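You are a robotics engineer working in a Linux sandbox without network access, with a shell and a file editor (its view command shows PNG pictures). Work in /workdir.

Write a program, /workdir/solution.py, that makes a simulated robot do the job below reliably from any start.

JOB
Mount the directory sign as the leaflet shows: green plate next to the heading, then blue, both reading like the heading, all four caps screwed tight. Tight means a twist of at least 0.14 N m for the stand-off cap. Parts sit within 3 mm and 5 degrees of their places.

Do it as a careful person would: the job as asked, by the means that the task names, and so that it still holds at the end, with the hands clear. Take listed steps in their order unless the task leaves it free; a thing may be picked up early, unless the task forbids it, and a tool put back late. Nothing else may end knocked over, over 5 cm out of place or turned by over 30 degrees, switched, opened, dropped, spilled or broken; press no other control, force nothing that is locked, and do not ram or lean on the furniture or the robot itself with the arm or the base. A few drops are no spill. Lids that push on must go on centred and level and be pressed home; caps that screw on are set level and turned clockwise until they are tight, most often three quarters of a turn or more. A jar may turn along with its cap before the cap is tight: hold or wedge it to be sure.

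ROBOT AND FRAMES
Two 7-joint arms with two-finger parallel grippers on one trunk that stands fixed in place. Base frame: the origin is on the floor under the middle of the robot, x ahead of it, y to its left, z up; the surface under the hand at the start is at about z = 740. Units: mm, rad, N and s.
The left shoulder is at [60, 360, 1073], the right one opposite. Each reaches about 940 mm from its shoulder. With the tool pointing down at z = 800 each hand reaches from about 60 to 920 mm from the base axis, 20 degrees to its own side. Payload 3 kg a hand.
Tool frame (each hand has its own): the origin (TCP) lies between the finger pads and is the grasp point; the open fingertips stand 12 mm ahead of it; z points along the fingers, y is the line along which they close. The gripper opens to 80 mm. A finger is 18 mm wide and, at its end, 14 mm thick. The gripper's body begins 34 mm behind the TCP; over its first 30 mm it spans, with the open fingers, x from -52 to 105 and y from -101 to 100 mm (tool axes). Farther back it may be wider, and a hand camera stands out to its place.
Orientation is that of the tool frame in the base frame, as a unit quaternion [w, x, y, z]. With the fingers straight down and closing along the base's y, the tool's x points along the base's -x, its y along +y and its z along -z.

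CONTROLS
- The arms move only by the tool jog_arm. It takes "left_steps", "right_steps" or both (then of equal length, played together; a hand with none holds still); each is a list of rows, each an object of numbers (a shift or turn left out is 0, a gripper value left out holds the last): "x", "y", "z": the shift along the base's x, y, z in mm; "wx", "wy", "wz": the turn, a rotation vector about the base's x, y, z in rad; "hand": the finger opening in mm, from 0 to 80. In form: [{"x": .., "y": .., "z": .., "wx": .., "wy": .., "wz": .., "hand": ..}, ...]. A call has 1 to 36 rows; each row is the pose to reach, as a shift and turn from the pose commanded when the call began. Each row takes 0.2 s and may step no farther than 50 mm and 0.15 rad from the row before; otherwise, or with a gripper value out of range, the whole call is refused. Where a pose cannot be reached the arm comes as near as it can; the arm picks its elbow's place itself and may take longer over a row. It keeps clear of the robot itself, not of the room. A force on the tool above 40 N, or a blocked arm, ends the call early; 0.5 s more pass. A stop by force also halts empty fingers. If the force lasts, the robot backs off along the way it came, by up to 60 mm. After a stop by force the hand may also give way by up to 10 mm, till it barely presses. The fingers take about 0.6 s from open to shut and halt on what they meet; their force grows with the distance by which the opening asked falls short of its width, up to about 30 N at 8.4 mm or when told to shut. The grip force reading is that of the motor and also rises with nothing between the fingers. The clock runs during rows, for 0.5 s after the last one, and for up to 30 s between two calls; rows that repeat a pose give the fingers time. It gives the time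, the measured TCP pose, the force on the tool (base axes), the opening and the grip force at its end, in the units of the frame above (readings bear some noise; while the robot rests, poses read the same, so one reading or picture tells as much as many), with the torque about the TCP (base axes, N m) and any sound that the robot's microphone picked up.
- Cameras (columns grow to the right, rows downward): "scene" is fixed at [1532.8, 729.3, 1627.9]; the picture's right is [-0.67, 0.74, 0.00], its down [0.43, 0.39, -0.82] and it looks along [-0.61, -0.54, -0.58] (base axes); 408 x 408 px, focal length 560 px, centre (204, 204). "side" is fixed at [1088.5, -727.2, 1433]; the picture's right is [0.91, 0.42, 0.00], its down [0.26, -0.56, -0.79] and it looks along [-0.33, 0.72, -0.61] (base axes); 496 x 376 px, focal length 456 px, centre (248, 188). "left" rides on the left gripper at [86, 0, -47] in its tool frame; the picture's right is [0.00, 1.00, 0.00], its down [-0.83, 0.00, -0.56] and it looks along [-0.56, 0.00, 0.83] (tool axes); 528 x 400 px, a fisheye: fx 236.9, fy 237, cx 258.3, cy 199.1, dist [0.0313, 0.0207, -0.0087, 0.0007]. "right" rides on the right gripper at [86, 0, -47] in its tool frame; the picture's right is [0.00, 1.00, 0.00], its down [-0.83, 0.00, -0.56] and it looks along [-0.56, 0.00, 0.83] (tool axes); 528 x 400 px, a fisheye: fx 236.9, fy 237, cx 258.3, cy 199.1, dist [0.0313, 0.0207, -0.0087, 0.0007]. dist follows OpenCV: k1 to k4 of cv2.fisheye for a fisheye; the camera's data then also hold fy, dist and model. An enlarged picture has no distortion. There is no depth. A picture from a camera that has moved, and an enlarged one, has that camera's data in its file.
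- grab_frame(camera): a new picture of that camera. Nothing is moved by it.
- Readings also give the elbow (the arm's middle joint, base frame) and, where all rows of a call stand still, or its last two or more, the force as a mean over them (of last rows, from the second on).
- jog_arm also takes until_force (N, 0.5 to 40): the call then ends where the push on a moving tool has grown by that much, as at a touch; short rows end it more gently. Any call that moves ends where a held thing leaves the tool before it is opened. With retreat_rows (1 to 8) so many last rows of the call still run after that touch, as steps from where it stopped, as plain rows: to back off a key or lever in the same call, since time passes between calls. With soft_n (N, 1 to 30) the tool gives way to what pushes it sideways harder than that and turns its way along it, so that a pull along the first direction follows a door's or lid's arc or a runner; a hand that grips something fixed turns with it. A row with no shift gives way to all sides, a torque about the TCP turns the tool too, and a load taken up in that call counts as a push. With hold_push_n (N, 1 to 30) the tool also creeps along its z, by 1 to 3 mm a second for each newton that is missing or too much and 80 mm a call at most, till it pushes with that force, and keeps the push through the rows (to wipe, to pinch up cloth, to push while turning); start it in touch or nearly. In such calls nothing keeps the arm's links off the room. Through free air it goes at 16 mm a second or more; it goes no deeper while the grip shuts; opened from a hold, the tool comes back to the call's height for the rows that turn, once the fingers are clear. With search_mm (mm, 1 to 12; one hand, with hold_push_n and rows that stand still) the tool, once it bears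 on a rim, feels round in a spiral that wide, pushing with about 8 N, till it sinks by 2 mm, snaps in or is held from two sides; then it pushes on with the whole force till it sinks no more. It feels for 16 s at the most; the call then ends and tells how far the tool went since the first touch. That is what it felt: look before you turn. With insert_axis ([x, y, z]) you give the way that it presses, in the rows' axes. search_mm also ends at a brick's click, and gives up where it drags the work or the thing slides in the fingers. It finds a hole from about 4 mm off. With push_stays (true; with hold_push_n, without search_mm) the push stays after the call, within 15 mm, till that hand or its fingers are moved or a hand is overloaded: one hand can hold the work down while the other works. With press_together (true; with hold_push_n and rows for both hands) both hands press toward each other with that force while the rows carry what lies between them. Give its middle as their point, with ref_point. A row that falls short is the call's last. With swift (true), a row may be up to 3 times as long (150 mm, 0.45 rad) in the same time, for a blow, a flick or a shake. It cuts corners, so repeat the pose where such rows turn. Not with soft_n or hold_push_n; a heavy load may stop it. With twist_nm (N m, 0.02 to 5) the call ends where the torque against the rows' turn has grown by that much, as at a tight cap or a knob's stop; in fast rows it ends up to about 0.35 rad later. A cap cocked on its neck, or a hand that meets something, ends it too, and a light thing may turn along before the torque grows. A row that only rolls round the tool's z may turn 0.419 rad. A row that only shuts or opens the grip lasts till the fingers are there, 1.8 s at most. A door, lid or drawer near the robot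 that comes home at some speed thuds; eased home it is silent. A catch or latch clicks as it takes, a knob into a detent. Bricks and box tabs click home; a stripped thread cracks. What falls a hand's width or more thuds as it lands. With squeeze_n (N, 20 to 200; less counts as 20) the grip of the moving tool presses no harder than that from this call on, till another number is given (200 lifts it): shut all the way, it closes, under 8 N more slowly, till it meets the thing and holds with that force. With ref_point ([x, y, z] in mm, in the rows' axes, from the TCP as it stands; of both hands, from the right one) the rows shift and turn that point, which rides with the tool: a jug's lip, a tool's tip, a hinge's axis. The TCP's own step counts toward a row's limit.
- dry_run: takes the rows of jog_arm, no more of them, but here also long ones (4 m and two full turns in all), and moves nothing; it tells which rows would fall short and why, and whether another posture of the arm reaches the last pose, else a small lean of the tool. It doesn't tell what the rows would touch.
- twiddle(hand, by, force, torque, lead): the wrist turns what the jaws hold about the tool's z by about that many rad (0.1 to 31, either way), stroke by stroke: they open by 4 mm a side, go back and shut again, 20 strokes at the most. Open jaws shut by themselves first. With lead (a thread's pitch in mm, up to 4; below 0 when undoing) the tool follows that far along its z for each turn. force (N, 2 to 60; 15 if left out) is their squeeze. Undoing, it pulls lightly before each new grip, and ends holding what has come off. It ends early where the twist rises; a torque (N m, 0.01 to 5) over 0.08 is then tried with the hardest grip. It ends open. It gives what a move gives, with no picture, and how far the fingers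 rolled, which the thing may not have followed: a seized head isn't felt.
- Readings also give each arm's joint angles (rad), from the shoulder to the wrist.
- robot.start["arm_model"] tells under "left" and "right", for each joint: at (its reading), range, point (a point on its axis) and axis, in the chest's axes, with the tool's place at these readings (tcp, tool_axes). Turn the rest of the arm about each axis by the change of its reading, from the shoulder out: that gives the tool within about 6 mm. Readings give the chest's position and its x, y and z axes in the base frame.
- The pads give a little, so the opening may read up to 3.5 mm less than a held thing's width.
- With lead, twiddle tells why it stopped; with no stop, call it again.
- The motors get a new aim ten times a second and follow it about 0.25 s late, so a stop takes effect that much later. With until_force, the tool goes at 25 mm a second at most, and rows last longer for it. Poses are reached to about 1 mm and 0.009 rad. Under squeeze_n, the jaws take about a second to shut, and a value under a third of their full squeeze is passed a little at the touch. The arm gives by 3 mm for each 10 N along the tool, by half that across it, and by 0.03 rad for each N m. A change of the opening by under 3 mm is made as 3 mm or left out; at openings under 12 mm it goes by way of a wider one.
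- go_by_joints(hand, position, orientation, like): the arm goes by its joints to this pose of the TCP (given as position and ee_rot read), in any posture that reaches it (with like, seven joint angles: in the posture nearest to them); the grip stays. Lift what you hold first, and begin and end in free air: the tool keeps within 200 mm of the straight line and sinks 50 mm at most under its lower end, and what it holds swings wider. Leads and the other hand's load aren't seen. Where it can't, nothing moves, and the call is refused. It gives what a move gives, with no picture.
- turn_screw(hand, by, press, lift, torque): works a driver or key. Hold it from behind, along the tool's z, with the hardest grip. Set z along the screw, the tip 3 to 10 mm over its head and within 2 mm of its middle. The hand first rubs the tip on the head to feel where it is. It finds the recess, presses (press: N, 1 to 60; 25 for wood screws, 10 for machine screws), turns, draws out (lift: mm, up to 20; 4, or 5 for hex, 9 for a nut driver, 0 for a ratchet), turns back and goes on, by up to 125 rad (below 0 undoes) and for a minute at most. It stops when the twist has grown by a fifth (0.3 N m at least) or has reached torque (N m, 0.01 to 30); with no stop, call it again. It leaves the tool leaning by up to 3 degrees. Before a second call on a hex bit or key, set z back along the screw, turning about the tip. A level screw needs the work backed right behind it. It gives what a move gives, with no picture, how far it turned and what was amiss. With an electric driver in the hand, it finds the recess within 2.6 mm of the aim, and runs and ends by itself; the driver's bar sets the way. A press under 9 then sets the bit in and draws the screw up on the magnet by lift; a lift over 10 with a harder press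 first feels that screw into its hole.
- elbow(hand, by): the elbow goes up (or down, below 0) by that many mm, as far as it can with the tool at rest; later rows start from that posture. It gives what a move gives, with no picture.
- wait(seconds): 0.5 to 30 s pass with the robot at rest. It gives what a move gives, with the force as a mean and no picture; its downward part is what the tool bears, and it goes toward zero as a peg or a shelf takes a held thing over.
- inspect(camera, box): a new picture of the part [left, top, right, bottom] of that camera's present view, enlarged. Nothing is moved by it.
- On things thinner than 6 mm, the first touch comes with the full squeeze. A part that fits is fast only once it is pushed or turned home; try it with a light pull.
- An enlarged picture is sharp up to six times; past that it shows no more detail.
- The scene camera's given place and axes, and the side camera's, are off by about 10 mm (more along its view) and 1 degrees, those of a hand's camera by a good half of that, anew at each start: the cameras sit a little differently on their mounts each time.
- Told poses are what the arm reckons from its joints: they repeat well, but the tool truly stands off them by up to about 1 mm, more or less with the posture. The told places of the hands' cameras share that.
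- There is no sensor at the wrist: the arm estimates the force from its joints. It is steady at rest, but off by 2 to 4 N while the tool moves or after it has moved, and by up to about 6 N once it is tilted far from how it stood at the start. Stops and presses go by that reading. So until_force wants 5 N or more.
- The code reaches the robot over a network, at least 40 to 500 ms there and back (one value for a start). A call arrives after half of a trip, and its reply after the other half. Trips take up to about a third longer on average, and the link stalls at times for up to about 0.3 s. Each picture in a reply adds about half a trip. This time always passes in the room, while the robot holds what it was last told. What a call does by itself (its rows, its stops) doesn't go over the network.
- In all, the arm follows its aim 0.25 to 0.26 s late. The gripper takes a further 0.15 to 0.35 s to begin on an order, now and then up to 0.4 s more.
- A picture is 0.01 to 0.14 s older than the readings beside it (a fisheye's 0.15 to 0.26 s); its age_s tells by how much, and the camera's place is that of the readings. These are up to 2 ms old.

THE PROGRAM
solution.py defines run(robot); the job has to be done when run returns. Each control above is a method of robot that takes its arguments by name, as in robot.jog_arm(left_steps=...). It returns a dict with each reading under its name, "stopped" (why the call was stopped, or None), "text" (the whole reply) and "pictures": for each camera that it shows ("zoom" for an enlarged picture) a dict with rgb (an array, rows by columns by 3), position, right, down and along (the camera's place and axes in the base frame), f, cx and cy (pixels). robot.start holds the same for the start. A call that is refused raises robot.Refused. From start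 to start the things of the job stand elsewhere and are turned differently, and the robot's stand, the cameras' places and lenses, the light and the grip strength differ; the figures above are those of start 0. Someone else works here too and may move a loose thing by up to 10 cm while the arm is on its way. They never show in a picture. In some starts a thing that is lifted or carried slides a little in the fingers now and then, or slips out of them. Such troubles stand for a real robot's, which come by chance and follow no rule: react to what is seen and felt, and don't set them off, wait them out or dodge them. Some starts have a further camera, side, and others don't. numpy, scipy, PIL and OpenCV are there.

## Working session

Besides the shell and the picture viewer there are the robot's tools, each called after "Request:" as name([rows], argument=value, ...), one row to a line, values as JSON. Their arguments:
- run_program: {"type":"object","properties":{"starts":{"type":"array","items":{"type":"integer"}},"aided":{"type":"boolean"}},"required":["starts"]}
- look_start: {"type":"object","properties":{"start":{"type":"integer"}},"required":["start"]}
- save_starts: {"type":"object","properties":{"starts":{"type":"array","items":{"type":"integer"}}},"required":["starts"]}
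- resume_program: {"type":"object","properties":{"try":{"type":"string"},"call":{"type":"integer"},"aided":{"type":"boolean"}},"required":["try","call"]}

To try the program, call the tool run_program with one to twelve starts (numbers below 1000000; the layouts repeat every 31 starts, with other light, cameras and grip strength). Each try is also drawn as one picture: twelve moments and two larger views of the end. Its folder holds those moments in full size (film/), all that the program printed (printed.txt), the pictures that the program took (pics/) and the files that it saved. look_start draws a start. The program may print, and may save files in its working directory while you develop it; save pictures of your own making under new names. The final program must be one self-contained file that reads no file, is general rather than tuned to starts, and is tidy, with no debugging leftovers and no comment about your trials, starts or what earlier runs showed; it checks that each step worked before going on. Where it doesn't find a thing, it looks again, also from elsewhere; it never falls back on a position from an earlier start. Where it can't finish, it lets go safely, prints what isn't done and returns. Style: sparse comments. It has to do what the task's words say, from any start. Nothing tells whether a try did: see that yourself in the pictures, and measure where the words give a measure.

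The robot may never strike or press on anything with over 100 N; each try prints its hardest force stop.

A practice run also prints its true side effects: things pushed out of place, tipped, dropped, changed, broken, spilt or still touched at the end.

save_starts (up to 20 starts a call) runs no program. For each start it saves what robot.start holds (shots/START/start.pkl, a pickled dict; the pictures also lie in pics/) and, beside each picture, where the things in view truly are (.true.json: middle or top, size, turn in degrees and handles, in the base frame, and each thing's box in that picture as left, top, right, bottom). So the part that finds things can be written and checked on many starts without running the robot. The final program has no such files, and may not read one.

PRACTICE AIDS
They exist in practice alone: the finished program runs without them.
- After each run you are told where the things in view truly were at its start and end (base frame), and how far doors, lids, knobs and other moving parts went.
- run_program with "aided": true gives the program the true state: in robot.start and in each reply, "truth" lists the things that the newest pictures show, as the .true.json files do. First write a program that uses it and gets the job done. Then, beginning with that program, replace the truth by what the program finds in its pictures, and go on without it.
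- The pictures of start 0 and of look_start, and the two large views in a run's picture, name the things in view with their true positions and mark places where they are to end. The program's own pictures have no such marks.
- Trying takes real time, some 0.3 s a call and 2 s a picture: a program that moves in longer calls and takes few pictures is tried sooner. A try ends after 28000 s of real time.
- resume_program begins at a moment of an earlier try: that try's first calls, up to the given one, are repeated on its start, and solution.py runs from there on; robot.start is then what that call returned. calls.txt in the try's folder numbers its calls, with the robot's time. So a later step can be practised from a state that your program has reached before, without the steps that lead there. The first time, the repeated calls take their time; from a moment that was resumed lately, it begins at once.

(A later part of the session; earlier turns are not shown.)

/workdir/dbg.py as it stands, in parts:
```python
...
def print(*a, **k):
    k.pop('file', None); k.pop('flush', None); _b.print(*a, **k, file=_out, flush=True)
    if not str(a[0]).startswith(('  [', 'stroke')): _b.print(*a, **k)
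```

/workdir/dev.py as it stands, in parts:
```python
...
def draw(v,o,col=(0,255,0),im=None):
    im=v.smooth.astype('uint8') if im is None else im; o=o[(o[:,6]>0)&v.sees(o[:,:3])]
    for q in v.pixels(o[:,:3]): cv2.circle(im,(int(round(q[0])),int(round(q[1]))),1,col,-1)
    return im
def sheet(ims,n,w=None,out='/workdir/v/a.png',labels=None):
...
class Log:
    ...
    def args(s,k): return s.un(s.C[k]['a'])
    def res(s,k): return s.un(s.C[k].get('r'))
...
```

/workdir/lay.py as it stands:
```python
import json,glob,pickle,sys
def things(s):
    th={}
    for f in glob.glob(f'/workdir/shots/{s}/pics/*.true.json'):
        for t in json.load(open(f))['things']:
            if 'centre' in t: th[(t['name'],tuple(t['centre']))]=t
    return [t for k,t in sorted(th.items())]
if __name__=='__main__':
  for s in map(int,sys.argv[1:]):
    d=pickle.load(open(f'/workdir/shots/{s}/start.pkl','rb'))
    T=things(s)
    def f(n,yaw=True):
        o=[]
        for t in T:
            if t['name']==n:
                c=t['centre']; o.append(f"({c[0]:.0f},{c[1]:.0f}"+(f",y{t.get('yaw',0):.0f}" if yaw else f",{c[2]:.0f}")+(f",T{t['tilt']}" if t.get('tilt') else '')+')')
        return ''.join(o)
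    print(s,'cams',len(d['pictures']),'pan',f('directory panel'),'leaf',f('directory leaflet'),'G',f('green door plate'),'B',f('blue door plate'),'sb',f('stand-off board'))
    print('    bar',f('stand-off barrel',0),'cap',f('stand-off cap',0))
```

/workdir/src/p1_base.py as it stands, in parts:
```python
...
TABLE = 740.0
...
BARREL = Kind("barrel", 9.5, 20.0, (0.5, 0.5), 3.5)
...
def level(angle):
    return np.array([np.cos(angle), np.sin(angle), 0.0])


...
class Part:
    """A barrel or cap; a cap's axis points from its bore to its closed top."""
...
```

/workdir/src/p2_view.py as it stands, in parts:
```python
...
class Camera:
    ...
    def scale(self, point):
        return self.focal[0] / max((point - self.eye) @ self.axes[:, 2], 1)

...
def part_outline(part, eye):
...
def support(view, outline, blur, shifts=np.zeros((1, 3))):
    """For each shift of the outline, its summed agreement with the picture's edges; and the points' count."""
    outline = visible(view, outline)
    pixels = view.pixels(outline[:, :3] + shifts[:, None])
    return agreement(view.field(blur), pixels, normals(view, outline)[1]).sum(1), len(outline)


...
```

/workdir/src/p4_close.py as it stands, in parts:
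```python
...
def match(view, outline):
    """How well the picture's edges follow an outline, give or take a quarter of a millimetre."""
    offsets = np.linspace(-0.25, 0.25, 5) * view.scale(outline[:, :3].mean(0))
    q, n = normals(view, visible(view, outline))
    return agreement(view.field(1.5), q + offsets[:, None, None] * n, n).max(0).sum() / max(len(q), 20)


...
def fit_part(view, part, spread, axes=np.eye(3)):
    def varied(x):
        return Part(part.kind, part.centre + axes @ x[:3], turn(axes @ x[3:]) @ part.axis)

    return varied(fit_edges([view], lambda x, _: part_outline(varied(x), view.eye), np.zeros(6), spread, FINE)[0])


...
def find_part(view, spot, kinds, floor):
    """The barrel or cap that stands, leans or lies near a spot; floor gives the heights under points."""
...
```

```bash
cd /workdir && grep -E "find_plate|measure_plate|Trouble|find_panel|DRAG|STOP" runs/024_start117/trace.txt | sed -n '/measure_plate/,$p' | cut -c1-135 | head -40
```

```text
  [218 t446] #52 measure_plate [70] [ 699.17 -327.47  758.82] yaw 179.84 tilt 0.8  (0.1s)
  [223 t457] STOP stopped in row 20 (right hand): the held thing left the tool; the commanded pose is now the measured
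Trouble in mounting the green plate: what was held has slipped out.
  [239 t482] #53 find_panel [71, 72, 73, 74, 75, 76] [ 690.63 -140.11  756.8 ] yaw -1.37 tilt 0.0  (1.6s)
  [243 t498] #56 find_plate [71, 72, 73, 74, 75, 76] [ 692.49 -174.87  757.86] yaw 111.73 tilt 0.7  (1.5s)
  [243 t498] #58 find_plate [71, 72, 73, 74, 75, 76] [ 699.75 -425.65  756.21] yaw -0.60 tilt 1.2  (1.6s)
Trouble in mounting the green plate: there is no way to take the green plate.
  [260 t531] #61 find_panel [78, 79, 80, 81, 82, 83] [ 689.42 -140.31  756.8 ] yaw -1.33 tilt 0.0  (1.9s)
  [262 t540] #64 find_plate [78, 79, 80, 81, 82, 83] [ 692.21 -174.6   758.09] yaw 111.64 tilt 0.7  (1.6s)
  [262 t540] #66 find_plate [78, 79, 80, 81, 82, 83] [ 699.67 -425.53  756.45] yaw -0.49 tilt 1.0  (1.6s)
Trouble in mounting the green plate: there is no way to take the green plate.
  [277 t564] #69 find_panel [85, 86, 87, 88, 89, 90] [ 689.53 -140.09  756.8 ] yaw -1.54 tilt 0.0  (1.9s)
  [281 t581] #72 find_plate [85, 86, 87, 88, 89, 90] [ 692.16 -174.87  757.39] yaw 111.68 tilt 0.3  (1.8s)
  [281 t581] #74 find_plate [85, 86, 87, 88, 89, 90] [ 699.44 -425.69  756.63] yaw -0.77 tilt 1.3  (1.8s)
Trouble in mounting the green plate: there is no way to take the green plate.
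  [297 t612] #77 find_panel [92, 93, 94, 95, 96, 97] [ 690.22 -140.36  756.8 ] yaw -1.40 tilt 0.0  (1.9s)
  [299 t621] #80 find_plate [92, 93, 94, 95, 96, 97] [ 692.45 -174.83  758.04] yaw 111.75 tilt 0.7  (1.9s)
  [299 t621] #82 find_plate [92, 93, 94, 95, 96, 97] [ 699.83 -425.64  756.18] yaw -0.46 tilt 1.1  (1.7s)
Trouble in mounting the green plate: there is no way to take the green plate.
  [314 t647] #85 find_panel [99, 100, 101, 102, 103, 104] [ 689.37 -140.24  756.8 ] yaw -1.49 tilt 0.0  (1.8s)
  [317 t661] #88 find_plate [99, 100, 101, 102, 103, 104] [ 692.32 -174.69  757.9 ] yaw 111.65 tilt 0.5  (1.7s)
  [317 t661] #90 find_plate [99, 100, 101, 102, 103, 104] [ 699.77 -426.08  756.  ] yaw -0.51 tilt 1.1  (1.7s)
Trouble in mounting the green plate: there is no way to take the green plate.
  [332 t686] #93 find_panel [106, 107, 108, 109, 110, 111] [ 690.84 -140.23  756.8 ] yaw -1.39 tilt 0.0  (1.9s)
  [336 t703] #96 find_plate [106, 107, 108, 109, 110, 111] [ 692.3  -174.8   758.02] yaw 111.68 tilt 0.4  (1.8s)
  [336 t703] #98 find_plate [106, 107, 108, 109, 110, 111] [ 699.64 -425.81  756.58] yaw -0.69 tilt 1.3  (1.7s)
Trouble in mounting the green plate: there is no way to take the green plate.
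  [352 t734] #101 find_panel [113, 114, 115, 116, 117, 118] [ 689.54 -140.4   756.8 ] yaw -1.35 tilt 0.0  (1.9s)
  [354 t743] #104 find_plate [113, 114, 115, 116, 117, 118] [ 692.22 -174.75  758.25] yaw 111.66 tilt 0.7  (1.8s)
  [354 t743] #106 find_plate [113, 114, 115, 116, 117, 118] [ 699.6  -425.5   756.68] yaw -0.52 tilt 1.1  (1.8s)
  [360 t757] #109 measure_plate [122] [ 692.25 -175.17  758.35] yaw -68.49 tilt 0.2  (0.1s)
  [366 t767] #110 measure_plate [123] [ 690.78 -123.21  810.39] yaw -1.86 tilt 0.1  (0.1s)
  [378 t784] #111 measure_plate [127] [ 699.   -423.14  759.54] yaw 179.82 tilt 0.6  (0.1s)
  [386 t801] #112 measure_plate [128] [ 687.81 -197.93  810.63] yaw -1.34 tilt 1.1  (0.1s)
  [557 t1115] DRAG [2, 0] right 2 [51.96 30.    0.  ] tilt 0.3 expect (742.7-112.5j) -2.2
  [578 t1153] #126 find_panel [145, 146, 147, 148, 149, 150] [ 739.2  -114.28  756.8 ] yaw -2.47 tilt 0.0  (1.9s)
```

```bash
cd /workdir && cat > t57.py <<'E'
from dev import *
import dev
L=Log('024_start121'); a=L.args(20); v=a[0]; p=L.res(20); print(a[1],v.eye,v.scale(p.centre))
floor=lambda q:np.full(np.shape(q)[:-1],TABLE)
ims=[L.V[27]['pic']['rgb'],draw(v,part_outline(p,v.eye))]
b=find_part(v,a[1],[BARREL],floor); print(b and (b.centre,b.axis,match(v,part_outline(b,v.eye))))
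for q in (p,b):
    if q: print(support(v,part_outline(q,v.eye),1.5))
t=fit_part(v,Part(BARREL,np.array([480,379,749.5]),level(np.radians(175))),[3,3,0,0,0,.3]); print(t.centre,t.axis,match(v,part_outline(t,v.eye)),support(v,part_outline(t,v.eye),1.5))
t2=fit_part(v,Part(BARREL,np.array([480,379,749.5]),level(np.radians(85))),[3,3,0,0,0,.3]); print(t2.centre,t2.axis,match(v,part_outline(t2,v.eye)),support(v,part_outline(t2,v.eye),1.5))
ims.append(draw(v,part_outline(max((t,t2),key=lambda t:match(v,part_outline(t,v.eye))),v.eye)))
sheet(ims,3,w=420)
E
python3 t57.py
```

```text
[482. 383. 748.] [499.24 573.03 960.75] 4.770086369397318
(array([480.22, 382.44, 749.5 ]), array([-1.  ,  0.09,  0.  ]), np.float64(0.7283446691296978))
(array([36.59]), 72)
(array([29.55]), 44)
[479.92 379.42 749.5 ] [-1.    0.08  0.  ] 0.7001181225511244 (array([26.87]), 44)
[480.08 379.32 749.5 ] [0.06 1.   0.  ] 0.30233906513582615 (array([11.53]), 70)
```

View /workdir/v/a.png

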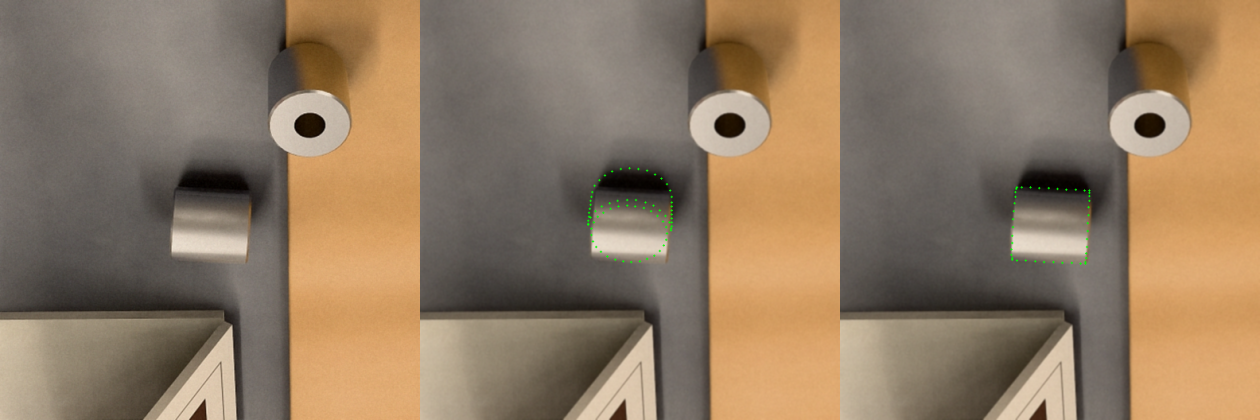

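```bash
cd /workdir && wc -l src/*.py && cat src/p8_job.py
```

```text
  188 src/p1_base.py
  223 src/p2_view.py
  232 src/p3_survey.py
  159 src/p4_close.py
  157 src/p5_world.py
  268 src/p6_arm.py
  260 src/p7_plan.py
  483 src/p8_job.py
 1970 total
# ---------------------------------------------------------------- the job

TRIES = 9
PITCH = 1.0
HEAVY = 6.3
CAP_SET = STUD_TOP - 4
SURVEY_STOPS = [(480, 200), (610, 200), (740, 200)]
NUDGES = [(0, 0), (1.2, 0), (-1.2, 0), (0, 0), (0, 1.1), (0, -1.1), (2.3, 0), (-2.3, 0)]


class Job:
    def __init__(self, robot):
        self.world = World()
        link = Link(robot)
        self.arms = [Arm(link, self.world, name) for name in ("left", "right")]
        self.active = self.arms[0]
        self.surveys, self.overview = 0, []
        self.places, self.way_back = [], None

    def move(self, arm, pose, opening=None):
        for other in self.arms:
            if other is not arm:
                other.park()
        self.active = arm
        arm.travel(pose, opening)

    def by_nearness(self, point):
        return sorted(self.arms, key=lambda arm: apart(point, arm.shoulder) - 120 * (arm is self.active))

    def go_and_see(self, point, height, arms=None, along=0 * X):
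        """Brings a camera to see a point from about that height of the hand, if possible along a direction."""
        arm = self.active
        if (arm in (arms or self.arms) and not along.any() and arm.has_in_view(arm.pose, point)
                and point[2] + 25 < arm.pose[0][2]
                and np.linalg.norm(arm.camera(arm.pose).eye - point) < 1.3 * (height + 50 - point[2]) + 20):
            return arm
        for extra, arm in product((0, 60, 150), arms or self.by_nearness(point)):
            found = [(cost - 60 * abs(unit(arm.camera(pose).eye - point) @ along), pose)
                     for cost, pose in lookouts(arm, point, height + extra)]
            if found:
                self.move(arm, min(found, key=lambda option: option[0])[1])
                return arm
        raise Unreachable("no camera can be brought to look there")

    # Finding

    def survey(self):
        """Looks the table over, from other standpoints each time, and finds the large things."""
        world, overview = self.world, {}
        aside = 35 * level(2.4 * self.surveys) * (self.surveys > 0)
        self.surveys += 1
        for arm in sorted(self.arms, key=lambda arm: arm is not self.active):
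            overview[arm] = []
            for x, y in SURVEY_STOPS:
                self.move(arm, (np.array([x, arm.side * y, HIGH]) + aside, tool_axes(0)), 80)
                overview[arm].append(arm.frame())
        views = self.overview = sum(overview.values(), [])
        world.panel = find_panel(views, world.panel if any(arm.calibrated for arm in self.arms) else None)
        world.leaflet = find_leaflet(views, world.panel)
        if not all(arm.calibrated for arm in self.arms):
            for arm in reversed(overview):
                self.calibrate(arm, overview[arm])
            world.leaflet, world.leaflet_margin = find_leaflet(views, world.panel), 6
        world.boards = find_boards(views)

    def calibrate(self, arm, overview):
        world, near = self.world, []
        options = [(lookouts(arm, world.stud(index), STUD_TOP + 40), index) for index in range(4)]
        found, index = max(options, key=lambda o: len(o[0]) - 0.03 * apart(world.stud(o[1]), arm.shoulder))
        if not found:
            raise Miss(f"the {arm.name} camera cannot be brought near the panel")
        for _, pose in found[len(found) // 6], found[len(found) // 2], found[-1 - len(found) // 6]:
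            self.move(arm, pose)
            near += [arm.frame(), arm.zoom(world.stud(index, STUD_TOP - 15), 35)]
        arm.mount, world.panel = fit_mount(overview, near, world.panel)
        arm.calibrated = True
        for view in overview:
            view.correct(arm.mount)

    def find_plates(self):
        world, views = self.world, self.overview
        world.plates = {name: turn_to_read(views, find_plate(views, name), name)
                        for name in PLATE_ROW if name not in world.mounted}
        if world.boards and world.plates and world.rack is None:
            world.rack = min(world.boards, key=lambda board: apart(board[0], world.plates["blue"][0]))

    def find_parts(self):
        """Keeps the barrels and caps that are still in their places and looks for the others."""
        world = self.world
        for view in self.overview:
            view.blockers = [world.leaflet_face()] + [((centre, np.eye(3)), np.array([radius, radius, height / 2]))
                                                      for centre, radius, height in world.posts()]
        blobs = find_blobs(self.overview, world.floor, world.likelihood)
        world.parts = [part for part in world.parts if any(apart(part.centre, spot) < 12 for spot in blobs)]
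        wanted = 8 - sum(map(len, world.filled.values()))
        del blobs[wanted + 14:]
        blobs[wanted + 2:wanted + 2] = [world.stud(index, PLATE_TOP + 1.5 * CAP.height) for index in world.screwed]
        while blobs and len(world.parts) < wanted:
            likely = range(min(wanted - len(world.parts), len(blobs)))
            spot = blobs.pop(min(likely, key=lambda i: apart(blobs[i], self.active.pose[0])))
            if all(apart(spot, part.centre) > 14 for part in world.parts):
                with suppress(Unreachable):
                    self.identify(spot, (BARREL, CAP))

    def identify(self, spot, kinds):
        world = self.world
        part = find_part(self.go_and_see(spot, 885 + 45 * (self.surveys % 2)).zoom(spot, 28), spot, kinds, world.floor)
        if part and abs(part.axis[2]) < 0.7:
            # From the side, a cap's ends look alike, and so do a barrel and a mere strip.
            view = self.go_and_see(part.centre, 830, along=part.axis).zoom(part.centre, 24)
            part = find_part(view, part.centre, kinds, world.floor)
        if part and world.is_loose(part) and all(apart(part.centre, other.centre) > 9 for other in world.parts):
            world.parts.append(part)
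        else:
            world.empty_spots.append(spot)

    def measure_panel(self, arm):
        """Measures the panel at both ends."""
        world, views = self.world, []
        for side in (-1, 1):
            ends = to_world(world.panel, [[side * STUD_SPAN, row, 15] for row in (RULE_ROW, PLATE_ROW["blue"])])
            views.append(self.go_and_see(ends.mean(0), 890, [arm]).zoom(ends, 25))
            views[-1].blockers = [(world.plate_seat(name), PLATE_HALF - 0.2) for name in world.mounted]
        floors = [world.stud_floor(index) for index in range(4)]
        shifts = [best_shift(view, panel_outline(world.panel, floors, view.eye), 12)[0] for view in views]
        fits = [fit_flat(views, shifted(world.panel, shift), lambda frame, eye: panel_outline(frame, floors, eye), FINE)
                for shift in (0, *shifts, np.mean(shifts, 0))]
        panel, share = max(fits, key=lambda fit: fit[1])
        if share < 0.5:
            raise Miss("the panel is not where it was")
        world.panel = panel

    def sees_on_stud(self, kind, index):
        """Whether a barrel or cap sits level on that stud. This is noted, and the panel's place corrected by it."""
        world = self.world
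        centre = world.stud(index, (PANEL_TOP if kind is BARREL else PLATE_TOP + 1.5) + kind.height / 2)
        view = self.go_and_see(centre, 830).zoom(centre, 20)
        if kind is BARREL:
            view.blockers = [((world.stud(index, STUD_TOP - 6), np.eye(3)), np.array([STUD_RADIUS, STUD_RADIUS, 6]))]
        part = best_part(view, [Part(kind, centre, Z)], 9, [2, 2, 2, 0.1, 0.1, 0.1])
        if part is None or apart(part.centre, centre) > 8 or abs(part.centre[2] - centre[2]) > 4 or part.tilt > 0.15:
            world.filled[kind] -= {index} - world.screwed
            return False
        world.filled[kind].add(index)
        world.panel = shifted(world.panel, at_height(fit_part(view, part, [1, 1, 1, 0, 0, 0]).centre - centre, 0))
        return True

    def sees_mounted(self, name):
        seat = self.world.plate_seat(name)
        view = self.go_and_see(seat[0], 930, along=Z).zoom(to_world(seat, corners(PLATE_HALF)), 12)
        plate, share = fit_plate([view], seat, [2, 2, 3, 0.03, 0.03, 0.01], (10, 7, 5, 3, 2))
        ends = [[-STUD_SPAN, 0, 0], [STUD_SPAN, 0, 0]]
        return share > 0.55 and np.abs(to_world(plate, ends) - to_world(seat, ends)).max() < 3.5

    # Handling

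    def close_on(self, grasp):
        arm = grasp.arm
        arm.glide(backed_off(grasp.pose, 24))
        if arm.lower(grasp.pose) > 2.5 and arm.lower(grasp.pose) > 2.5:
            arm.give_up(grasp.pose, "met something on its way down")
        arm.grip(grasp.width, grasp.give)
        if np.any(grasp.slide):
            arm.glide(shifted(arm.aim, grasp.slide), pace=4)

    def pick(self, grasp, part):
        """Takes a part, unless from close by it is seen to stand otherwise than the grasp was made for."""
        arm, world = grasp.arm, self.world
        self.move(arm, backed_off(grasp.pose, 45), grasp.opening)
        seen = find_part(arm.zoom(part.centre, 24), part.centre, [part.kind], world.floor)
        world.parts.remove(part)
        if seen is None or not world.is_loose(seen):
            raise Miss(f"the {part.kind.name} is not where it was")
        spin = swing(part.axis, seen.axis * (np.sign(seen.axis @ part.axis) if part.kind is BARREL else 1))
        if np.linalg.norm(spin) > 0.15 or np.linalg.norm(seen.centre - part.centre) > 5:
            world.parts.append(seen)
            return False
        grasp.pose = seen.centre + turn(spin) @ (grasp.pose[0] - part.centre), turn(spin) @ grasp.pose[1]
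        self.close_on(grasp)
        arm.load = seen.seen_from(shifted(arm.pose, -grasp.slide))
        taken_at, unloaded = arm.pose, arm.reading("ft_force")[2]
        arm.rise(30)
        if unloaded - arm.reading("ft_force")[2] > HEAVY:
            arm.lower(taken_at)
            arm.release(grasp.opening)
            arm.give_up(grasp.pose, "lifted more than a loose part")
        return True

    def look_in_hand(self, arm, *also):
        expected = arm.load.placed(arm.pose)
        view = arm.zoom([expected.centre, *also], 18)
        arm.load = find_held(view, expected).seen_from(arm.pose)
        return view

    def set_down(self, arm, takers):
        near = arm.pose[0]
        for _ in range(3):
            pose = set_down_pose(arm, arm.load, takers, near)
            if pose is None:
                raise Miss(f"there is no free spot for the {arm.load.kind.name}")
            self.move(arm, backed_off(pose, 35))
            before, near = arm.load, pose[0]
            with suppress(Miss):
                self.look_in_hand(arm)
            if np.linalg.norm(arm.load.centre - before.centre) < 2 and abs(arm.load.axis @ before.axis) > 0.99:
                break
        arm.lower(shifted(pose, -3.5 * Z))
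        part = arm.load.placed(arm.pose)
        arm.release(arm.width + PLAY)
        arm.glide(backed_off(arm.pose, 45))
        self.identify(part.centre, [part.kind])

    def shift_part(self, parts, takers):
        """Stands one of the parts more upright, where a taker can lift it along its axis; gives whether one could be."""
        options = []
        for arm, part in product(self.arms, parts):
            grasps = part_grasps(arm, part, PITCHES)[:60:1 if part.tilt > 0.8 else 6]
            if not grasps or grasps[0].cost > 30:
                grasps += makeshift_grasps(arm, part)[:6]
            for grasp in grasps:
                tilt, _ = landing(part.seen_from(grasp.pose))
                way = min(apart(part.centre, taker.shoulder) for taker in takers)
                options.append((grasp.cost + 60 * tilt + 0.02 * way, grasp, part))
        for _, grasp, part in sorted(options, key=lambda option: option[0])[:6]:
            if set_down_pose(grasp.arm, part.seen_from(grasp.pose), takers, part.centre) is not None:
                if self.pick(grasp, part):
                    self.set_down(grasp.arm, takers)
                return True
        return False

    def clear_panel(self, margin):
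        """Moves loose parts off the panel and off the table round it."""
        world = self.world
        for part in list(world.parts):
            if world.floor(part.centre) != BOARD_TOP and within(world.panel, part.centre, PANEL_HALF + margin):
                self.shift_part([part], self.arms)

    def pull_panel(self, crowded=()):
        world = self.world
        grasp, index, shift = plan_drag(self.arms, self.places, crowded)
        arm, tip = grasp.arm, world.stud(index)
        self.move(arm, backed_off(grasp.pose, 40), grasp.opening)
        grasp.pose = shifted(grasp.pose, find_stud(arm.zoom(tip - 12 * Z, 22), tip, world.stud_floor(index)) - tip)
        self.close_on(grasp)
        arm.glide(shifted(arm.pose, shift), pace=8)
        arm.release(grasp.opening)
        arm.rise(40)
        self.survey()

    def draw_panel_near(self):
        """Slides the panel by a stud until the next place of work is within reach."""
        for _ in range(8):
            if not within_reach(self.arms, self.places[0]):
                self.clear_panel(75)
            if within_reach(self.arms, self.places[0]):
                return
            self.pull_panel()
        raise Miss("the panel is out of reach")

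    def make_room(self, parts):
        """Moves away what hems the parts in, be it another part or the panel."""
        world = self.world
        neighbours = [other for other in world.parts
                      if other not in parts and any(apart(other.centre, part.centre) < 45 for part in parts)]
        crowded = [part for part in parts
                   if world.floor(part.centre) < PANEL_TOP and within(world.panel, part.centre, PANEL_HALF + 30)]
        if not self.shift_part(neighbours, self.arms) and crowded:
            self.pull_panel(crowded)

    def fetch(self, kind, index):
        """Takes a part along its axis, with an arm that can work at the stud."""
        world = self.world
        takers = stud_workers(self.arms, index)
        for count in range(8):
            parts = [part for part in world.parts if part.kind is kind]
            options = [(grasp, part) for arm, part in product(takers, parts) if part.tilt < 0.6
                       for grasp in part_grasps(arm, part, [0])[:1] if grasp.cost < 18 + 8 * count]
            if options:
                grasp, part = min(options, key=lambda o: o[0].cost + 10 * (o[0].arm is not self.active)
                                  + 0.01 * apart(o[1].centre, world.stud(index)))
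                if self.pick(grasp, part):
                    return grasp.arm
            elif not self.shift_part(parts, takers):
                self.make_room(parts)
                world.parts = [part for part in world.parts if part not in parts]
                raise Miss(f"no {kind.name} is found that can be taken")
        raise Miss(f"no {kind.name} could be stood upright")

    def lower_into_place(self, arm, pose_for, look, depth):
        """Lowers the load over something of that depth; if it bears on top, looks again and tries beside it."""
        for nudge in NUDGES:
            for _ in range(3):
                self.move(arm, pose_for(depth + 19))
                look()
                if mismatch(arm.pose, pose_for(depth + 19)) < 5:
                    break
            aside = arm.pose[1][:, :2] @ nudge * [1, 1, 0]
            arm.glide(shifted(pose_for(depth + 5), aside))
            arm.lower(shifted(pose_for(-2), aside))
            if arm.pose[0][2] - pose_for(0)[0][2] < 0.3 * depth:
                return
        raise Miss("what is held does not go down")

    def slip_over_stud(self, arm, index, yaws, seat):
        """Sets the held part on a stud, with its foot at the height seat and the hand at one of the yaws."""
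        world, now = self.world, arm.coordinates(arm.pose)[5]
        upright = tool_axes(min(yaws, key=lambda yaw: abs(yaw - now)))

        def pose_for(height):
            axes = turn(swing(upright @ arm.load.axis, Z)) @ upright
            return world.stud(index, seat + height) - axes @ arm.load.foot, axes

        def look():
            tip = world.stud(index)
            view = self.look_in_hand(arm, tip - 10 * Z)
            world.panel = shifted(world.panel, find_stud(view, tip, world.stud_floor(index)) - tip)

        if world.mounted:
            # A cap is carried along its plate, so that it cannot fall into the gaps beside it.
            end = np.sign(to_local(world.panel, arm.pose[0])[0]) * STUD_SPAN - STUDS[index][0]
            over_end = shifted(pose_for(STUD_TOP - seat + 19), 0.87 * end * world.panel[1][:, 0])
            if arm.cost(over_end, arm.opening, world.obstacles()) < 8:
                with suppress(Unreachable):
                    self.move(arm, over_end)
        self.lower_into_place(arm, pose_for, look, STUD_TOP - seat)

    def lay_plate(self, arm, seat):
        def pose_for(height):
            return compose(shifted(seat, height * Z), relative(arm.load[1], (0 * Z, np.eye(3))))

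        def look():
            name, held = arm.load
            plate = measure_plate(arm.frame(), compose(arm.pose, held), [4, 1, 2, 0.02, 0.1, 0.02], (20, 14, 9, 6, 4, 3))
            arm.load = name, relative(arm.pose, plate)

        self.lower_into_place(arm, pose_for, look, STUD_TOP - BARREL_TOP)
        arm.release(arm.width + 8)
        arm.rise(50)

    # The steps of the leaflet

    def mount_barrel(self, index):
        self.draw_panel_near()
        arm = self.fetch(BARREL, index)
        self.slip_over_stud(arm, index, turning_range(arm, index)[2:-2], PANEL_TOP + 2)
        arm.release(arm.width + PLAY)
        arm.rise(50)

    def mount_plate(self, name):
        self.clear_panel(0)
        self.draw_panel_near()
        world, grasp = self.world, plate_grasp(self.arms, name)
        arm = grasp.arm
        self.measure_panel(arm)
        self.move(arm, backed_off(grasp.pose, 80), grasp.opening)
        plate = measure_plate(arm.frame(), world.plates[name], [4, 4, 2, 0.05, 0.02, 0.03], (12, 8, 5, 3, 2))
        grasp.pose = compose(plate, relative(world.plates[name], grasp.pose))
        self.close_on(grasp)
        del world.plates[name]
        self.way_back, arm.load = plate, (name, relative(arm.pose, plate))
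        arm.rise(45)
        self.lay_plate(arm, world.plate_seat(name))

    def mount_cap(self, index):
        self.draw_panel_near()
        if index not in self.world.filled[CAP]:
            arm = self.fetch(CAP, index)
            self.slip_over_stud(arm, index, turning_range(arm, index)[5:], CAP_SET)
            centre, arm.load = arm.load.placed(arm.pose).centre, None
            hold = relative((centre, np.eye(3)), arm.pose)
            arm.follow([compose((centre, turn(-angle * Z)), hold) for angle in np.linspace(0.125, 1.25, 10)])
            arm.release(arm.width + PLAY)
            arm.rise(25)
        self.tighten(index)

    def tighten(self, index):
        """Screws a cap down stroke by stroke, until the hardest grip slips on it."""
        world = self.world
        ranges = {arm: turning_range(arm, index) for arm in self.arms}
        arm = max(ranges, key=lambda arm: len(ranges[arm]) + 6 * (arm is self.active and len(ranges[arm]) > 5))
        yaws, turned, stops = ranges[arm], 1.0, 0
        if len(yaws) < 6:
            raise Miss("the cap is out of reach")
        self.move(arm, (world.stud(index, CAP_SET + GRIP_HEIGHT + 25), tool_axes(yaws[-1])), 2 * CAP.radius + PLAY)
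        if not self.sees_on_stud(CAP, index):
            raise Miss("the cap is not on its stud")
        world.screwed.add(index)
        for _ in range(40):
            foot = max(CAP_SET - PITCH * turned / (2 * np.pi), PLATE_TOP)
            start = world.stud(index, foot + GRIP_HEIGHT), tool_axes(yaws[-1])
            if arm.pose[0][2] > start[0][2] + 5:
                arm.lower(start)
            arm.glide(start)
            arm.grip(2 * CAP.radius)
            # The twist reading is rough: early stops only hint that the cap may be home.
            if stops >= 2 or turned > 23:
                stops = 0
                if arm.slips_round():
                    world.tight.add(index)
            else:
                sweep = yaws[-1] - yaws[0]
                stroke = arm.roll(sweep, PITCH * sweep / (2 * np.pi) * (foot > PLATE_TOP), twist_nm=0.25)
                turned, stops = turned + stroke, (stops + 1) * (stroke < 1)
            arm.release(2 * CAP.radius + PLAY)
            if index in world.tight:
                return arm.rise(25)
            arm.roll(arm.coordinates(arm.pose)[5] - yaws[-1])
        raise Miss("the cap does not get tight")

    # Trying and trying again

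    def let_go(self):
        """Puts down what is held, opens the fingers and lifts them clear."""
        arm = self.active
        if arm.load is not None:
            try:
                arm.rise(max(STUD_TOP + 35 - arm.pose[0][2], 5))
                if isinstance(arm.load, Part):
                    return self.set_down(arm, self.arms)
                return self.lay_plate(arm, self.way_back)
            except Miss as miss:
                print(f"Trouble in putting down: {miss}.")
        arm.release(min(arm.opening + 12, 80))
        arm.glide(backed_off(arm.pose, max(STUD_TOP + 45 - arm.pose[0][2], 5)))

    def attempt(self, task, action, done):
        """Does a step and checks it. After a miss, everything is looked for anew."""
        for count in range(TRIES):
            try:
                if count:
                    self.let_go()
                if count or not self.surveys:
                    self.survey()
                    if count and done():
                        return
                    self.find_plates()
                    self.find_parts()
                action()
                if done():
                    return
                raise Miss("it is not seen to be done")
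            except Miss as miss:
                print(f"Trouble in {task}: {miss}.")
        raise Stuck(task)

    def run(self):
        world = self.world
        self.attempt("finding the things", lambda: None, lambda: len(world.parts) > 2)
        # The nearest studs are capped last: till then the panel can be moved by them.
        order = sorted(range(4), key=lambda index: min(apart(world.stud(index), arm.shoulder) for arm in self.arms))
        self.places = [*order, *PLATE_ROW, *order[::-1]]
        for index in order:
            self.attempt("mounting a barrel", lambda: self.mount_barrel(index), lambda: self.sees_on_stud(BARREL, index))
            del self.places[0]
        for name in PLATE_ROW:
            self.attempt(f"mounting the {name} plate", lambda: self.mount_plate(name), lambda: self.sees_mounted(name))
            world.plates.pop(name, None)
            world.mounted.append(name)
            del self.places[0]
        for index in order[::-1]:
            self.attempt("screwing on a cap", lambda: self.mount_cap(index),
                         lambda: self.sees_on_stud(CAP, index) and index in world.tight)
            del self.places[0]

    def unfinished(self):
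        world = self.world
        counts = [(4 - len(world.filled[BARREL]), "barrels not mounted"), (4 - len(world.tight), "caps not tight")]
        return ([f"{count} {what}" for count, what in counts if count]
                + [f"the {name} plate not mounted" for name in PLATE_ROW if name not in world.mounted])


def run(robot):
    job = Job(robot)
    try:
        job.run()
    except Stuck as step:
        print(f"Gave up {step}.")
        with suppress(Miss):
            job.let_go()
    for arm in job.arms:
        with suppress(Miss):
            arm.park()
    print("Not done: " + ", ".join(job.unfinished()) + "." if job.unfinished() else "The sign is mounted.")
```

```bash
cd /workdir && cat src/p4_close.py src/p5_world.py
```

```text
# ---------------------------------------------------------------- measuring from close by

FINE = (10, 7, 5, 4, 3)


def match(view, outline):
    """How well the picture's edges follow an outline, give or take a quarter of a millimetre."""
    offsets = np.linspace(-0.25, 0.25, 5) * view.scale(outline[:, :3].mean(0))
    q, n = normals(view, visible(view, outline))
    return agreement(view.field(1.5), q + offsets[:, None, None] * n, n).max(0).sum() / max(len(q), 20)


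def best_shift(view, outline, radius, axes=(X, Y)):
    """The shift within a plane at which the outline agrees best with the picture, and how well."""
    scale = view.scale(outline[:, :3].mean(0))
    step = max(0.7, 1.5 / scale, radius / 15)
    shifts = grid(*[np.arange(-radius, radius + 0.1, step)] * 2) @ np.array(axes)
    total, count = support(view, outline, round(max(0.45 * step * scale, 1)), shifts)
    return shifts[total.argmax()], total.max() / max(count, 20)


def fit_part(view, part, spread, axes=np.eye(3)):
    def varied(x):
        return Part(part.kind, part.centre + axes @ x[:3], turn(axes @ x[3:]) @ part.axis)

    return varied(fit_edges([view], lambda x, _: part_outline(varied(x), view.eye), np.zeros(6), spread, FINE)[0])


def best_part(view, guesses, radius, spread, doubt=lambda part: 0, axes=np.eye(3), plane=(X, Y)):
    """The fit that explains most of the picture's edges, if it explains them well."""
    def evidence(part):
        total, count = support(view, part_outline(part, view.eye), 1.5)
        return total[0] - 0.35 * count - doubt(part)

    found = []
    for guess in guesses:
        shift, score = best_shift(view, part_outline(guess, view.eye), radius, plane)
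        found.append((score, Part(guess.kind, guess.centre + shift, guess.axis)))
    part = max((fit_part(view, part, spread, axes) for _, part in sorted(found, key=lambda f: -f[0])[:8]), key=evidence)
    return part if match(view, part_outline(part, view.eye)) > 0.6 else None


def find_part(view, spot, kinds, floor):
    """The barrel or cap that stands, leans or lies near a spot; floor gives the heights under points."""
    ring = np.array([level(angle) for angle in np.radians(range(0, 360, 15))])

    def lowest_floor(part):
        end = part.centre - np.sign(part.axis[2]) * part.axis * part.kind.height / 2
        return floor(end - part.kind.radius * unit(Z - part.axis * part.axis[2] + 1e-6))

    def leans(part):
        return abs(part.tilt - np.rint(part.tilt / (np.pi / 2)) * np.pi / 2) > 0.15

    def unsupported(part):
        under = floor(part.centre + np.vstack([ring, 0.3 * ring]) * (part.kind.radius + 3))
        gap = np.abs(part.centre[2] - part.half_height - under).min()
        return np.clip(gap - 2.5, 0, 8) + 8 * (leans(part) and under.max() <= lowest_floor(part))

    guesses = []
    for kind in kinds:
        axes = [Z, *unit(Z + 0.4 * ring[::3]), *(ring[:12] if kind is BARREL else [-Z, *ring[::2]])]
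        for axis in axes:
            guess = Part(kind, spot, axis)
            guesses.append(Part(kind, at_height(spot, floor(spot) + guess.half_height), axis))
    part = best_part(view, guesses, 14, [3, 3, 4, 0.2, 0.2, 0.2], unsupported)
    if part is None:
        return None
    if part.kind is BARREL and part.axis[2] < 0:
        part.axis = -part.axis
    spread = [1, 1, 0, 0.03, 0.03, 0.03]
    if leans(part):
        heights = np.array([lowest_floor(part)])
    else:
        quarters = np.rint(part.tilt / (np.pi / 2))
        part.axis = unit(at_height(part.axis, 0)) if quarters == 1 else (1 - quarters) * Z
        heights, spread[3:] = floor(part.centre + 6 * ring), (0, 0, 0.05 * (quarters == 1))
    height = heights[np.abs(heights + part.half_height - part.centre[2]).argmin()] + part.half_height
    part.centre = view.eye + (part.centre - view.eye) * (height - view.eye[2]) / (part.centre[2] - view.eye[2])
    part = fit_part(view, part, spread)
    return part if match(view, part_outline(part, view.eye)) > 0.5 else None


def find_held(view, expected):
    """The part between the fingers, which may have slid or turned there."""
    axes = view.tool[1]
    guesses = [Part(expected.kind, expected.centre + aside * axes[:, 1], turn(angle * axes[:, 1]) @ expected.axis)
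               for angle in (0, -0.15, 0.15, -0.3, 0.3, -0.5, 0.5) for aside in (0, -1.2, 1.2)]

    def change(part):
        return 10 * np.linalg.norm(part.axis - expected.axis) + 0.3 * np.linalg.norm(part.centre - expected.centre)

    part = best_part(view, guesses, 9, [2, 1, 2, 0.01, 0.15, 0.01], change, axes, axes.T[::2])
    if part is None:
        raise Miss(f"the {expected.kind.name} is not to be seen between the fingers")
    return part


def find_stud(view, tip, floor):
    def outline(x, _=None):
        return stud_outline(tip + x, floor, view.eye)

    guesses = [best_shift(view, outline(0), radius)[0] for radius in (3, 12)]
    x = max((fit_edges([view], outline, guess, [1, 1, 0], FINE)[0] for guess in guesses),
            key=lambda x: match(view, outline(x)))
    if match(view, outline(x)) < 0.6:
        raise Miss("the stud is not where it was")
    return tip + x


def measure_plate(view, plate, spread, reaches):
    """The long edges leave the place along the plate open: the hole that is nearer to the camera settles it."""
    side = np.sign(to_local(plate, view.eye)[0])
    fits = [fit_plate([view], shifted(plate, along * plate[1][:, 0]), spread, reaches) for along in range(-9, 10, 3)]
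    plate, share = max(fits, key=lambda fit: fit[1] + match(view, hole_outline(fit[0], side))
                       - 0.02 * apart(fit[0][0], plate[0]))
    if share < 0.55:
        raise Miss("the plate is not where it should be")
    return plate


def panel_outline(panel, floors, eye):
    tips = to_world(panel, STUDS) + (STUD_TOP - PANEL_TOP) * Z
    return np.vstack([rule_outline(panel)] + [stud_outline(tip, floor, eye) for tip, floor in zip(tips, floors)])


def fit_mount(far, near, panel):
    """How a camera sits on its mount, from views of the bare panel with the hand turned different ways."""
    def placed(x, view):
        view.correct(x[:6])
        return nudged(panel, x[6:])

    def outline(x, view):
        return panel_outline(placed(x, view), [PANEL_TOP] * 4, view.eye)

    def errors(y, marks):
        off = [(view.pixels(to_world(placed(y * spread, view), STUDS)) - q) * w[:, None] for view, q, w in marks]
        return np.r_[y, np.ravel(off)]

    def mark(x, view):
        shift, score = best_shift(view, outline(x, view), 18) if view in near else (0, 0.5)
        points = to_world(placed(x, view), STUDS) + shift
        return view, view.pixels(points), view.sees(points) * max(score, 0) / view.scale(points.mean(0)) ** 0.5

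    def fit_from(guess):
        x, _ = fit_edges(far, lambda x, view: rim(placed(x, view), view.eye), guess, spread, (8, 6, 4, 3, 2, 2))
        marks = [mark(x, view) for view in far + near]
        x = least_squares(errors, x / np.maximum(spread, 1e-9), loss="soft_l1", args=(marks,)).x * spread
        x, _ = fit_edges(near, outline, x, spread, (10, 8, 6, 5, 4))
        return fit_edges(far + near, outline, x, spread, (4, 3, 3, 3))

    spread = np.array([6, 6, 14, 0.012, 0.012, 0.012, 8, 8, 0.5, 0, 0, 0.03])
    rim = slab_outline(PANEL_HALF, PANEL_TOP - TABLE)
    guesses = [np.r_[0, 0, depth, np.zeros(9)] for depth in (0, -12, 12, -24, 24)]
    x, share = max(map(fit_from, guesses), key=lambda fit: fit[1])
    if share < 0.72:
        raise Miss("the panel's studs are not to be seen clearly")
    return x[:6], nudged(panel, x[6:] * [1, 1, 0, 1, 1, 1])


# ---------------------------------------------------------------- what is known of the table

DIRECTIONS = unit(np.delete(grid(*[(-1, 0, 1)] * 3), 13, 0))
SLAB_WEIGHT = 5


def hull(frame, points):
    """Planes round some points; the greatest distance from a plane is at most that from their hull."""
    faces = DIRECTIONS @ frame[1].T
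    return np.c_[faces, -(to_world(frame, points) @ faces.T).max(0)]


def cylinder_hull(centre, axis, radius, height):
    rims = [radius * level(a) + z * Z for a in np.arange(8) * np.pi / 4 for z in (-height / 2, height / 2)]
    return hull((centre, turn(swing(Z, axis))), rims)


def slab(top, half, thickness):
    return shifted(top, -thickness / 2 * Z), np.r_[half, thickness / 2]


class Obstacles:
    """Gives the room left round spheres. Slabs may be passed closely, so room to them counts several times."""

    def __init__(self, slabs, hulls):
        self.planes = np.array([hull(frame, corners(half)) for frame, half in slabs] + hulls, np.float32)
        self.planes = self.planes.reshape(-1, len(DIRECTIONS), 4)
        self.weights = np.array([SLAB_WEIGHT] * len(slabs) + [1] * len(hulls))

    def distances(self, points):
        return (self.planes @ np.c_[points, np.ones(len(points))].T.astype(np.float32)).max(1)

    def room(self, spheres):
        to_table = SLAB_WEIGHT * (spheres[:, 2] - spheres[:, 3] - TABLE)
        return np.vstack([to_table, (self.distances(spheres[:, :3]) - spheres[:, 3]) * self.weights[:, None]]).min()


class World:
    def __init__(self):
        self.panel = self.leaflet = self.rack = None
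        self.leaflet_margin = 25
        self.boards, self.parts = [], []
        self.plates = {}
        self.mounted = []
        self.filled = {BARREL: set(), CAP: set()}
        self.screwed, self.tight = set(), set()
        self.lost_at, self.empty_spots = None, []

    def stud(self, index, z=STUD_TOP):
        return at_height(to_world(self.panel, STUDS[index]), z)

    def stud_floor(self, index):
        if list(PLATE_ROW)[index // 2] in self.mounted:
            return PLATE_TOP
        return BARREL_TOP if index in self.filled[BARREL] else PANEL_TOP

    def is_loose(self, part):
        """Whether a part is none of those that sit on the studs."""
        return not any(apart(part.centre, self.stud(index)) < 13
                       and part.centre[2] < self.stud_floor(index) + (CAP.height + 2) * (index in self.screwed)
                       for index in range(4))

    def plate_seat(self, name):
        return compose(self.panel, flat_frame(0, PLATE_ROW[name], 0, BARREL_TOP + PLATE_HALF[2] - PANEL_TOP))

    def leaflet_face(self):
        middle = np.array([-LEAFLET_LEAN, 0, LEAFLET_HEIGHT]) / 2
        frame = compose(self.leaflet, (middle, turn(swing(Z, unit(middle)))))
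        return frame, np.array([1, LEAFLET_HALF + 8, np.linalg.norm(middle)])

    def sides(self):
        """How far the work's own space reaches to the right and to the left."""
        edges = [to_world(board, corners(np.r_[BOARD_HALF, 0]))[:, 1] for board in self.boards]
        edges = np.concatenate([*edges, self.panel[0][1] + np.array([-390, 390])])
        return edges.min() - 190, edges.max() + 190

    def posts(self):
        """Each stud with what shows of the things on it, as an upright cylinder: centre, radius and height."""
        sizes = [(CAP.radius, 43) if index in self.filled[CAP] else
                 (BARREL.radius + 1 if self.stud_floor(index) == BARREL_TOP else STUD_RADIUS, 33) for index in range(4)]
        return [(self.stud(index, PANEL_TOP + height / 2), radius, height) for index, (radius, height) in enumerate(sizes)]

    def slabs(self, skip=None):
        slabs = [slab(board, BOARD_HALF, BOARD_TOP - TABLE) for board in self.boards]
        if self.rack is not None:
            slabs += [slab(compose(self.rack, flat_frame(side * RAIL_SPAN, 0, 0, RAIL_TOP - BOARD_TOP)), RAIL_HALF, 12)
                      for side in (-1, 1)]
        if self.panel is not None and skip != "panel":
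            slabs.append(slab(self.panel, PANEL_HALF, PANEL_TOP - TABLE))
            slabs += [(self.plate_seat(name), PLATE_HALF) for name in self.mounted]
        return slabs + [(frame, PLATE_HALF) for name, frame in self.plates.items() if name != skip]

    def obstacles(self, skip=None):
        """All but skip, which is a part, a stud's index, a plate's name or the panel."""
        hulls = [cylinder_hull(p.centre, p.axis, p.kind.radius, p.kind.height) for p in self.parts if p is not skip]
        if self.panel is not None and skip != "panel":
            hulls += [cylinder_hull(centre, Z, radius, height)
                      for index, (centre, radius, height) in enumerate(self.posts()) if index != skip]
        if self.boards:
            hulls += [hull((0 * Z, np.eye(3)), grid((250, 1200), (y, 2 * y), (TABLE, TABLE + 270))) for y in self.sides()]
        if self.leaflet is not None:
            face, _ = self.leaflet_face()
            side = [[0, 0, 0], [-LEAFLET_LEAN, 0, LEAFLET_HEIGHT], [-LEAFLET_DEPTH, 0, 0]]
            points = to_world(self.leaflet, np.vstack([side + sign * LEAFLET_HALF * Y for sign in (-1, 1)]))
            hulls.append(hull(face, to_local(face, points)) - [0, 0, 0, self.leaflet_margin])
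        return Obstacles(self.slabs(skip), hulls)

    def floor(self, points):
        height = np.full(np.shape(points)[:-1], TABLE)
        for frame, half in self.slabs():
            height = np.where(within(frame, points, half), np.maximum(height, frame[0][2] + half[2]), height)
        for index in self.screwed:
            height = np.where(apart(points.T, self.stud(index)).T < CAP.radius, PLATE_TOP + CAP.height, height)
        return height

    def likelihood(self, points):
        """How likely it is that a blob there is a loose barrel or cap."""
        def on(frame, half):
            return within(frame, points, np.asarray(half))

        def near(spot, radius):
            return apart(points.T, spot).T < radius

        middle = np.mean([board[0] for board in self.boards] + [self.panel[0]], 0)
        right, left = self.sides()
        doubt = [(points[..., 0] < 310) | (points[..., 1] < right + 30) | (points[..., 1] > left - 30),
                 on(shifted(self.leaflet, -200 * self.leaflet[1][:, 0]), [204, LEAFLET_HALF + 4]),
                 0.7 * ~on((middle, np.eye(3)), [360, 480]), 0.6 * on(self.panel, PANEL_HALF),
                 0.85 * on(compose(self.panel, flat_frame(0, 76, 0, 0)), [75, 14])]
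        doubt += [0.9 * on(frame, PLATE_HALF + 8) for frame in self.plates.values()]
        doubt += [0.8 * on(self.plate_seat(name), PLATE_HALF) for name in self.mounted]
        if self.rack is not None:
            beyond = (points[..., 1] - self.rack[0][1]) * np.sign(self.rack[0][1] - self.panel[0][1]) > 0
            doubt.append(0.8 * (beyond | on(self.rack, BOARD_HALF + 6)))
        doubt += [near(self.stud(index), 9) for index in range(4)]
        doubt += [0.55 * near(corner, 17) for frame, half in self.slabs()
                  for corner in to_world(frame, corners(half * [1, 1, 0] - [4, 4, 0]))[::2]]
        likelihood = 1 - np.max(doubt, 0)
        for spot in self.empty_spots:
            likelihood *= 1 - 0.6 * near(spot, 14)
        if self.lost_at is not None:
            likelihood *= 1 + 3 * np.exp(-(apart(points.T, self.lost_at).T / 110) ** 2)
        return likelihood

    def free_spots(self):
        """Level places with room round them, on or between the boards."""
        middle = np.mean([board[0] for board in self.boards] or [self.panel[0]], 0)
        spots = np.vstack([at_height(middle, 0) + grid(np.arange(-165, 166, 15), np.arange(-405, 406, 15), [0])]
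                          + [to_world(self.plate_seat(name), grid(range(-60, 61, 15), [0], [0])) for name in self.mounted])
        ring = np.array([20 * level(angle) for angle in np.arange(12) * np.pi / 6])
        spots[:, 2] = self.floor(spots)
        even = (self.floor(spots[:, None] + ring) == spots[:, 2:]).all(1)
        spots = spots[even & ((spots[:, 2] < RAIL_TOP) | np.isclose(spots[:, 2], PLATE_TOP))]
        obstacles = self.obstacles()
        return spots[obstacles.distances(spots + 10 * Z)[obstacles.weights == 1].min(0) > 38]
```

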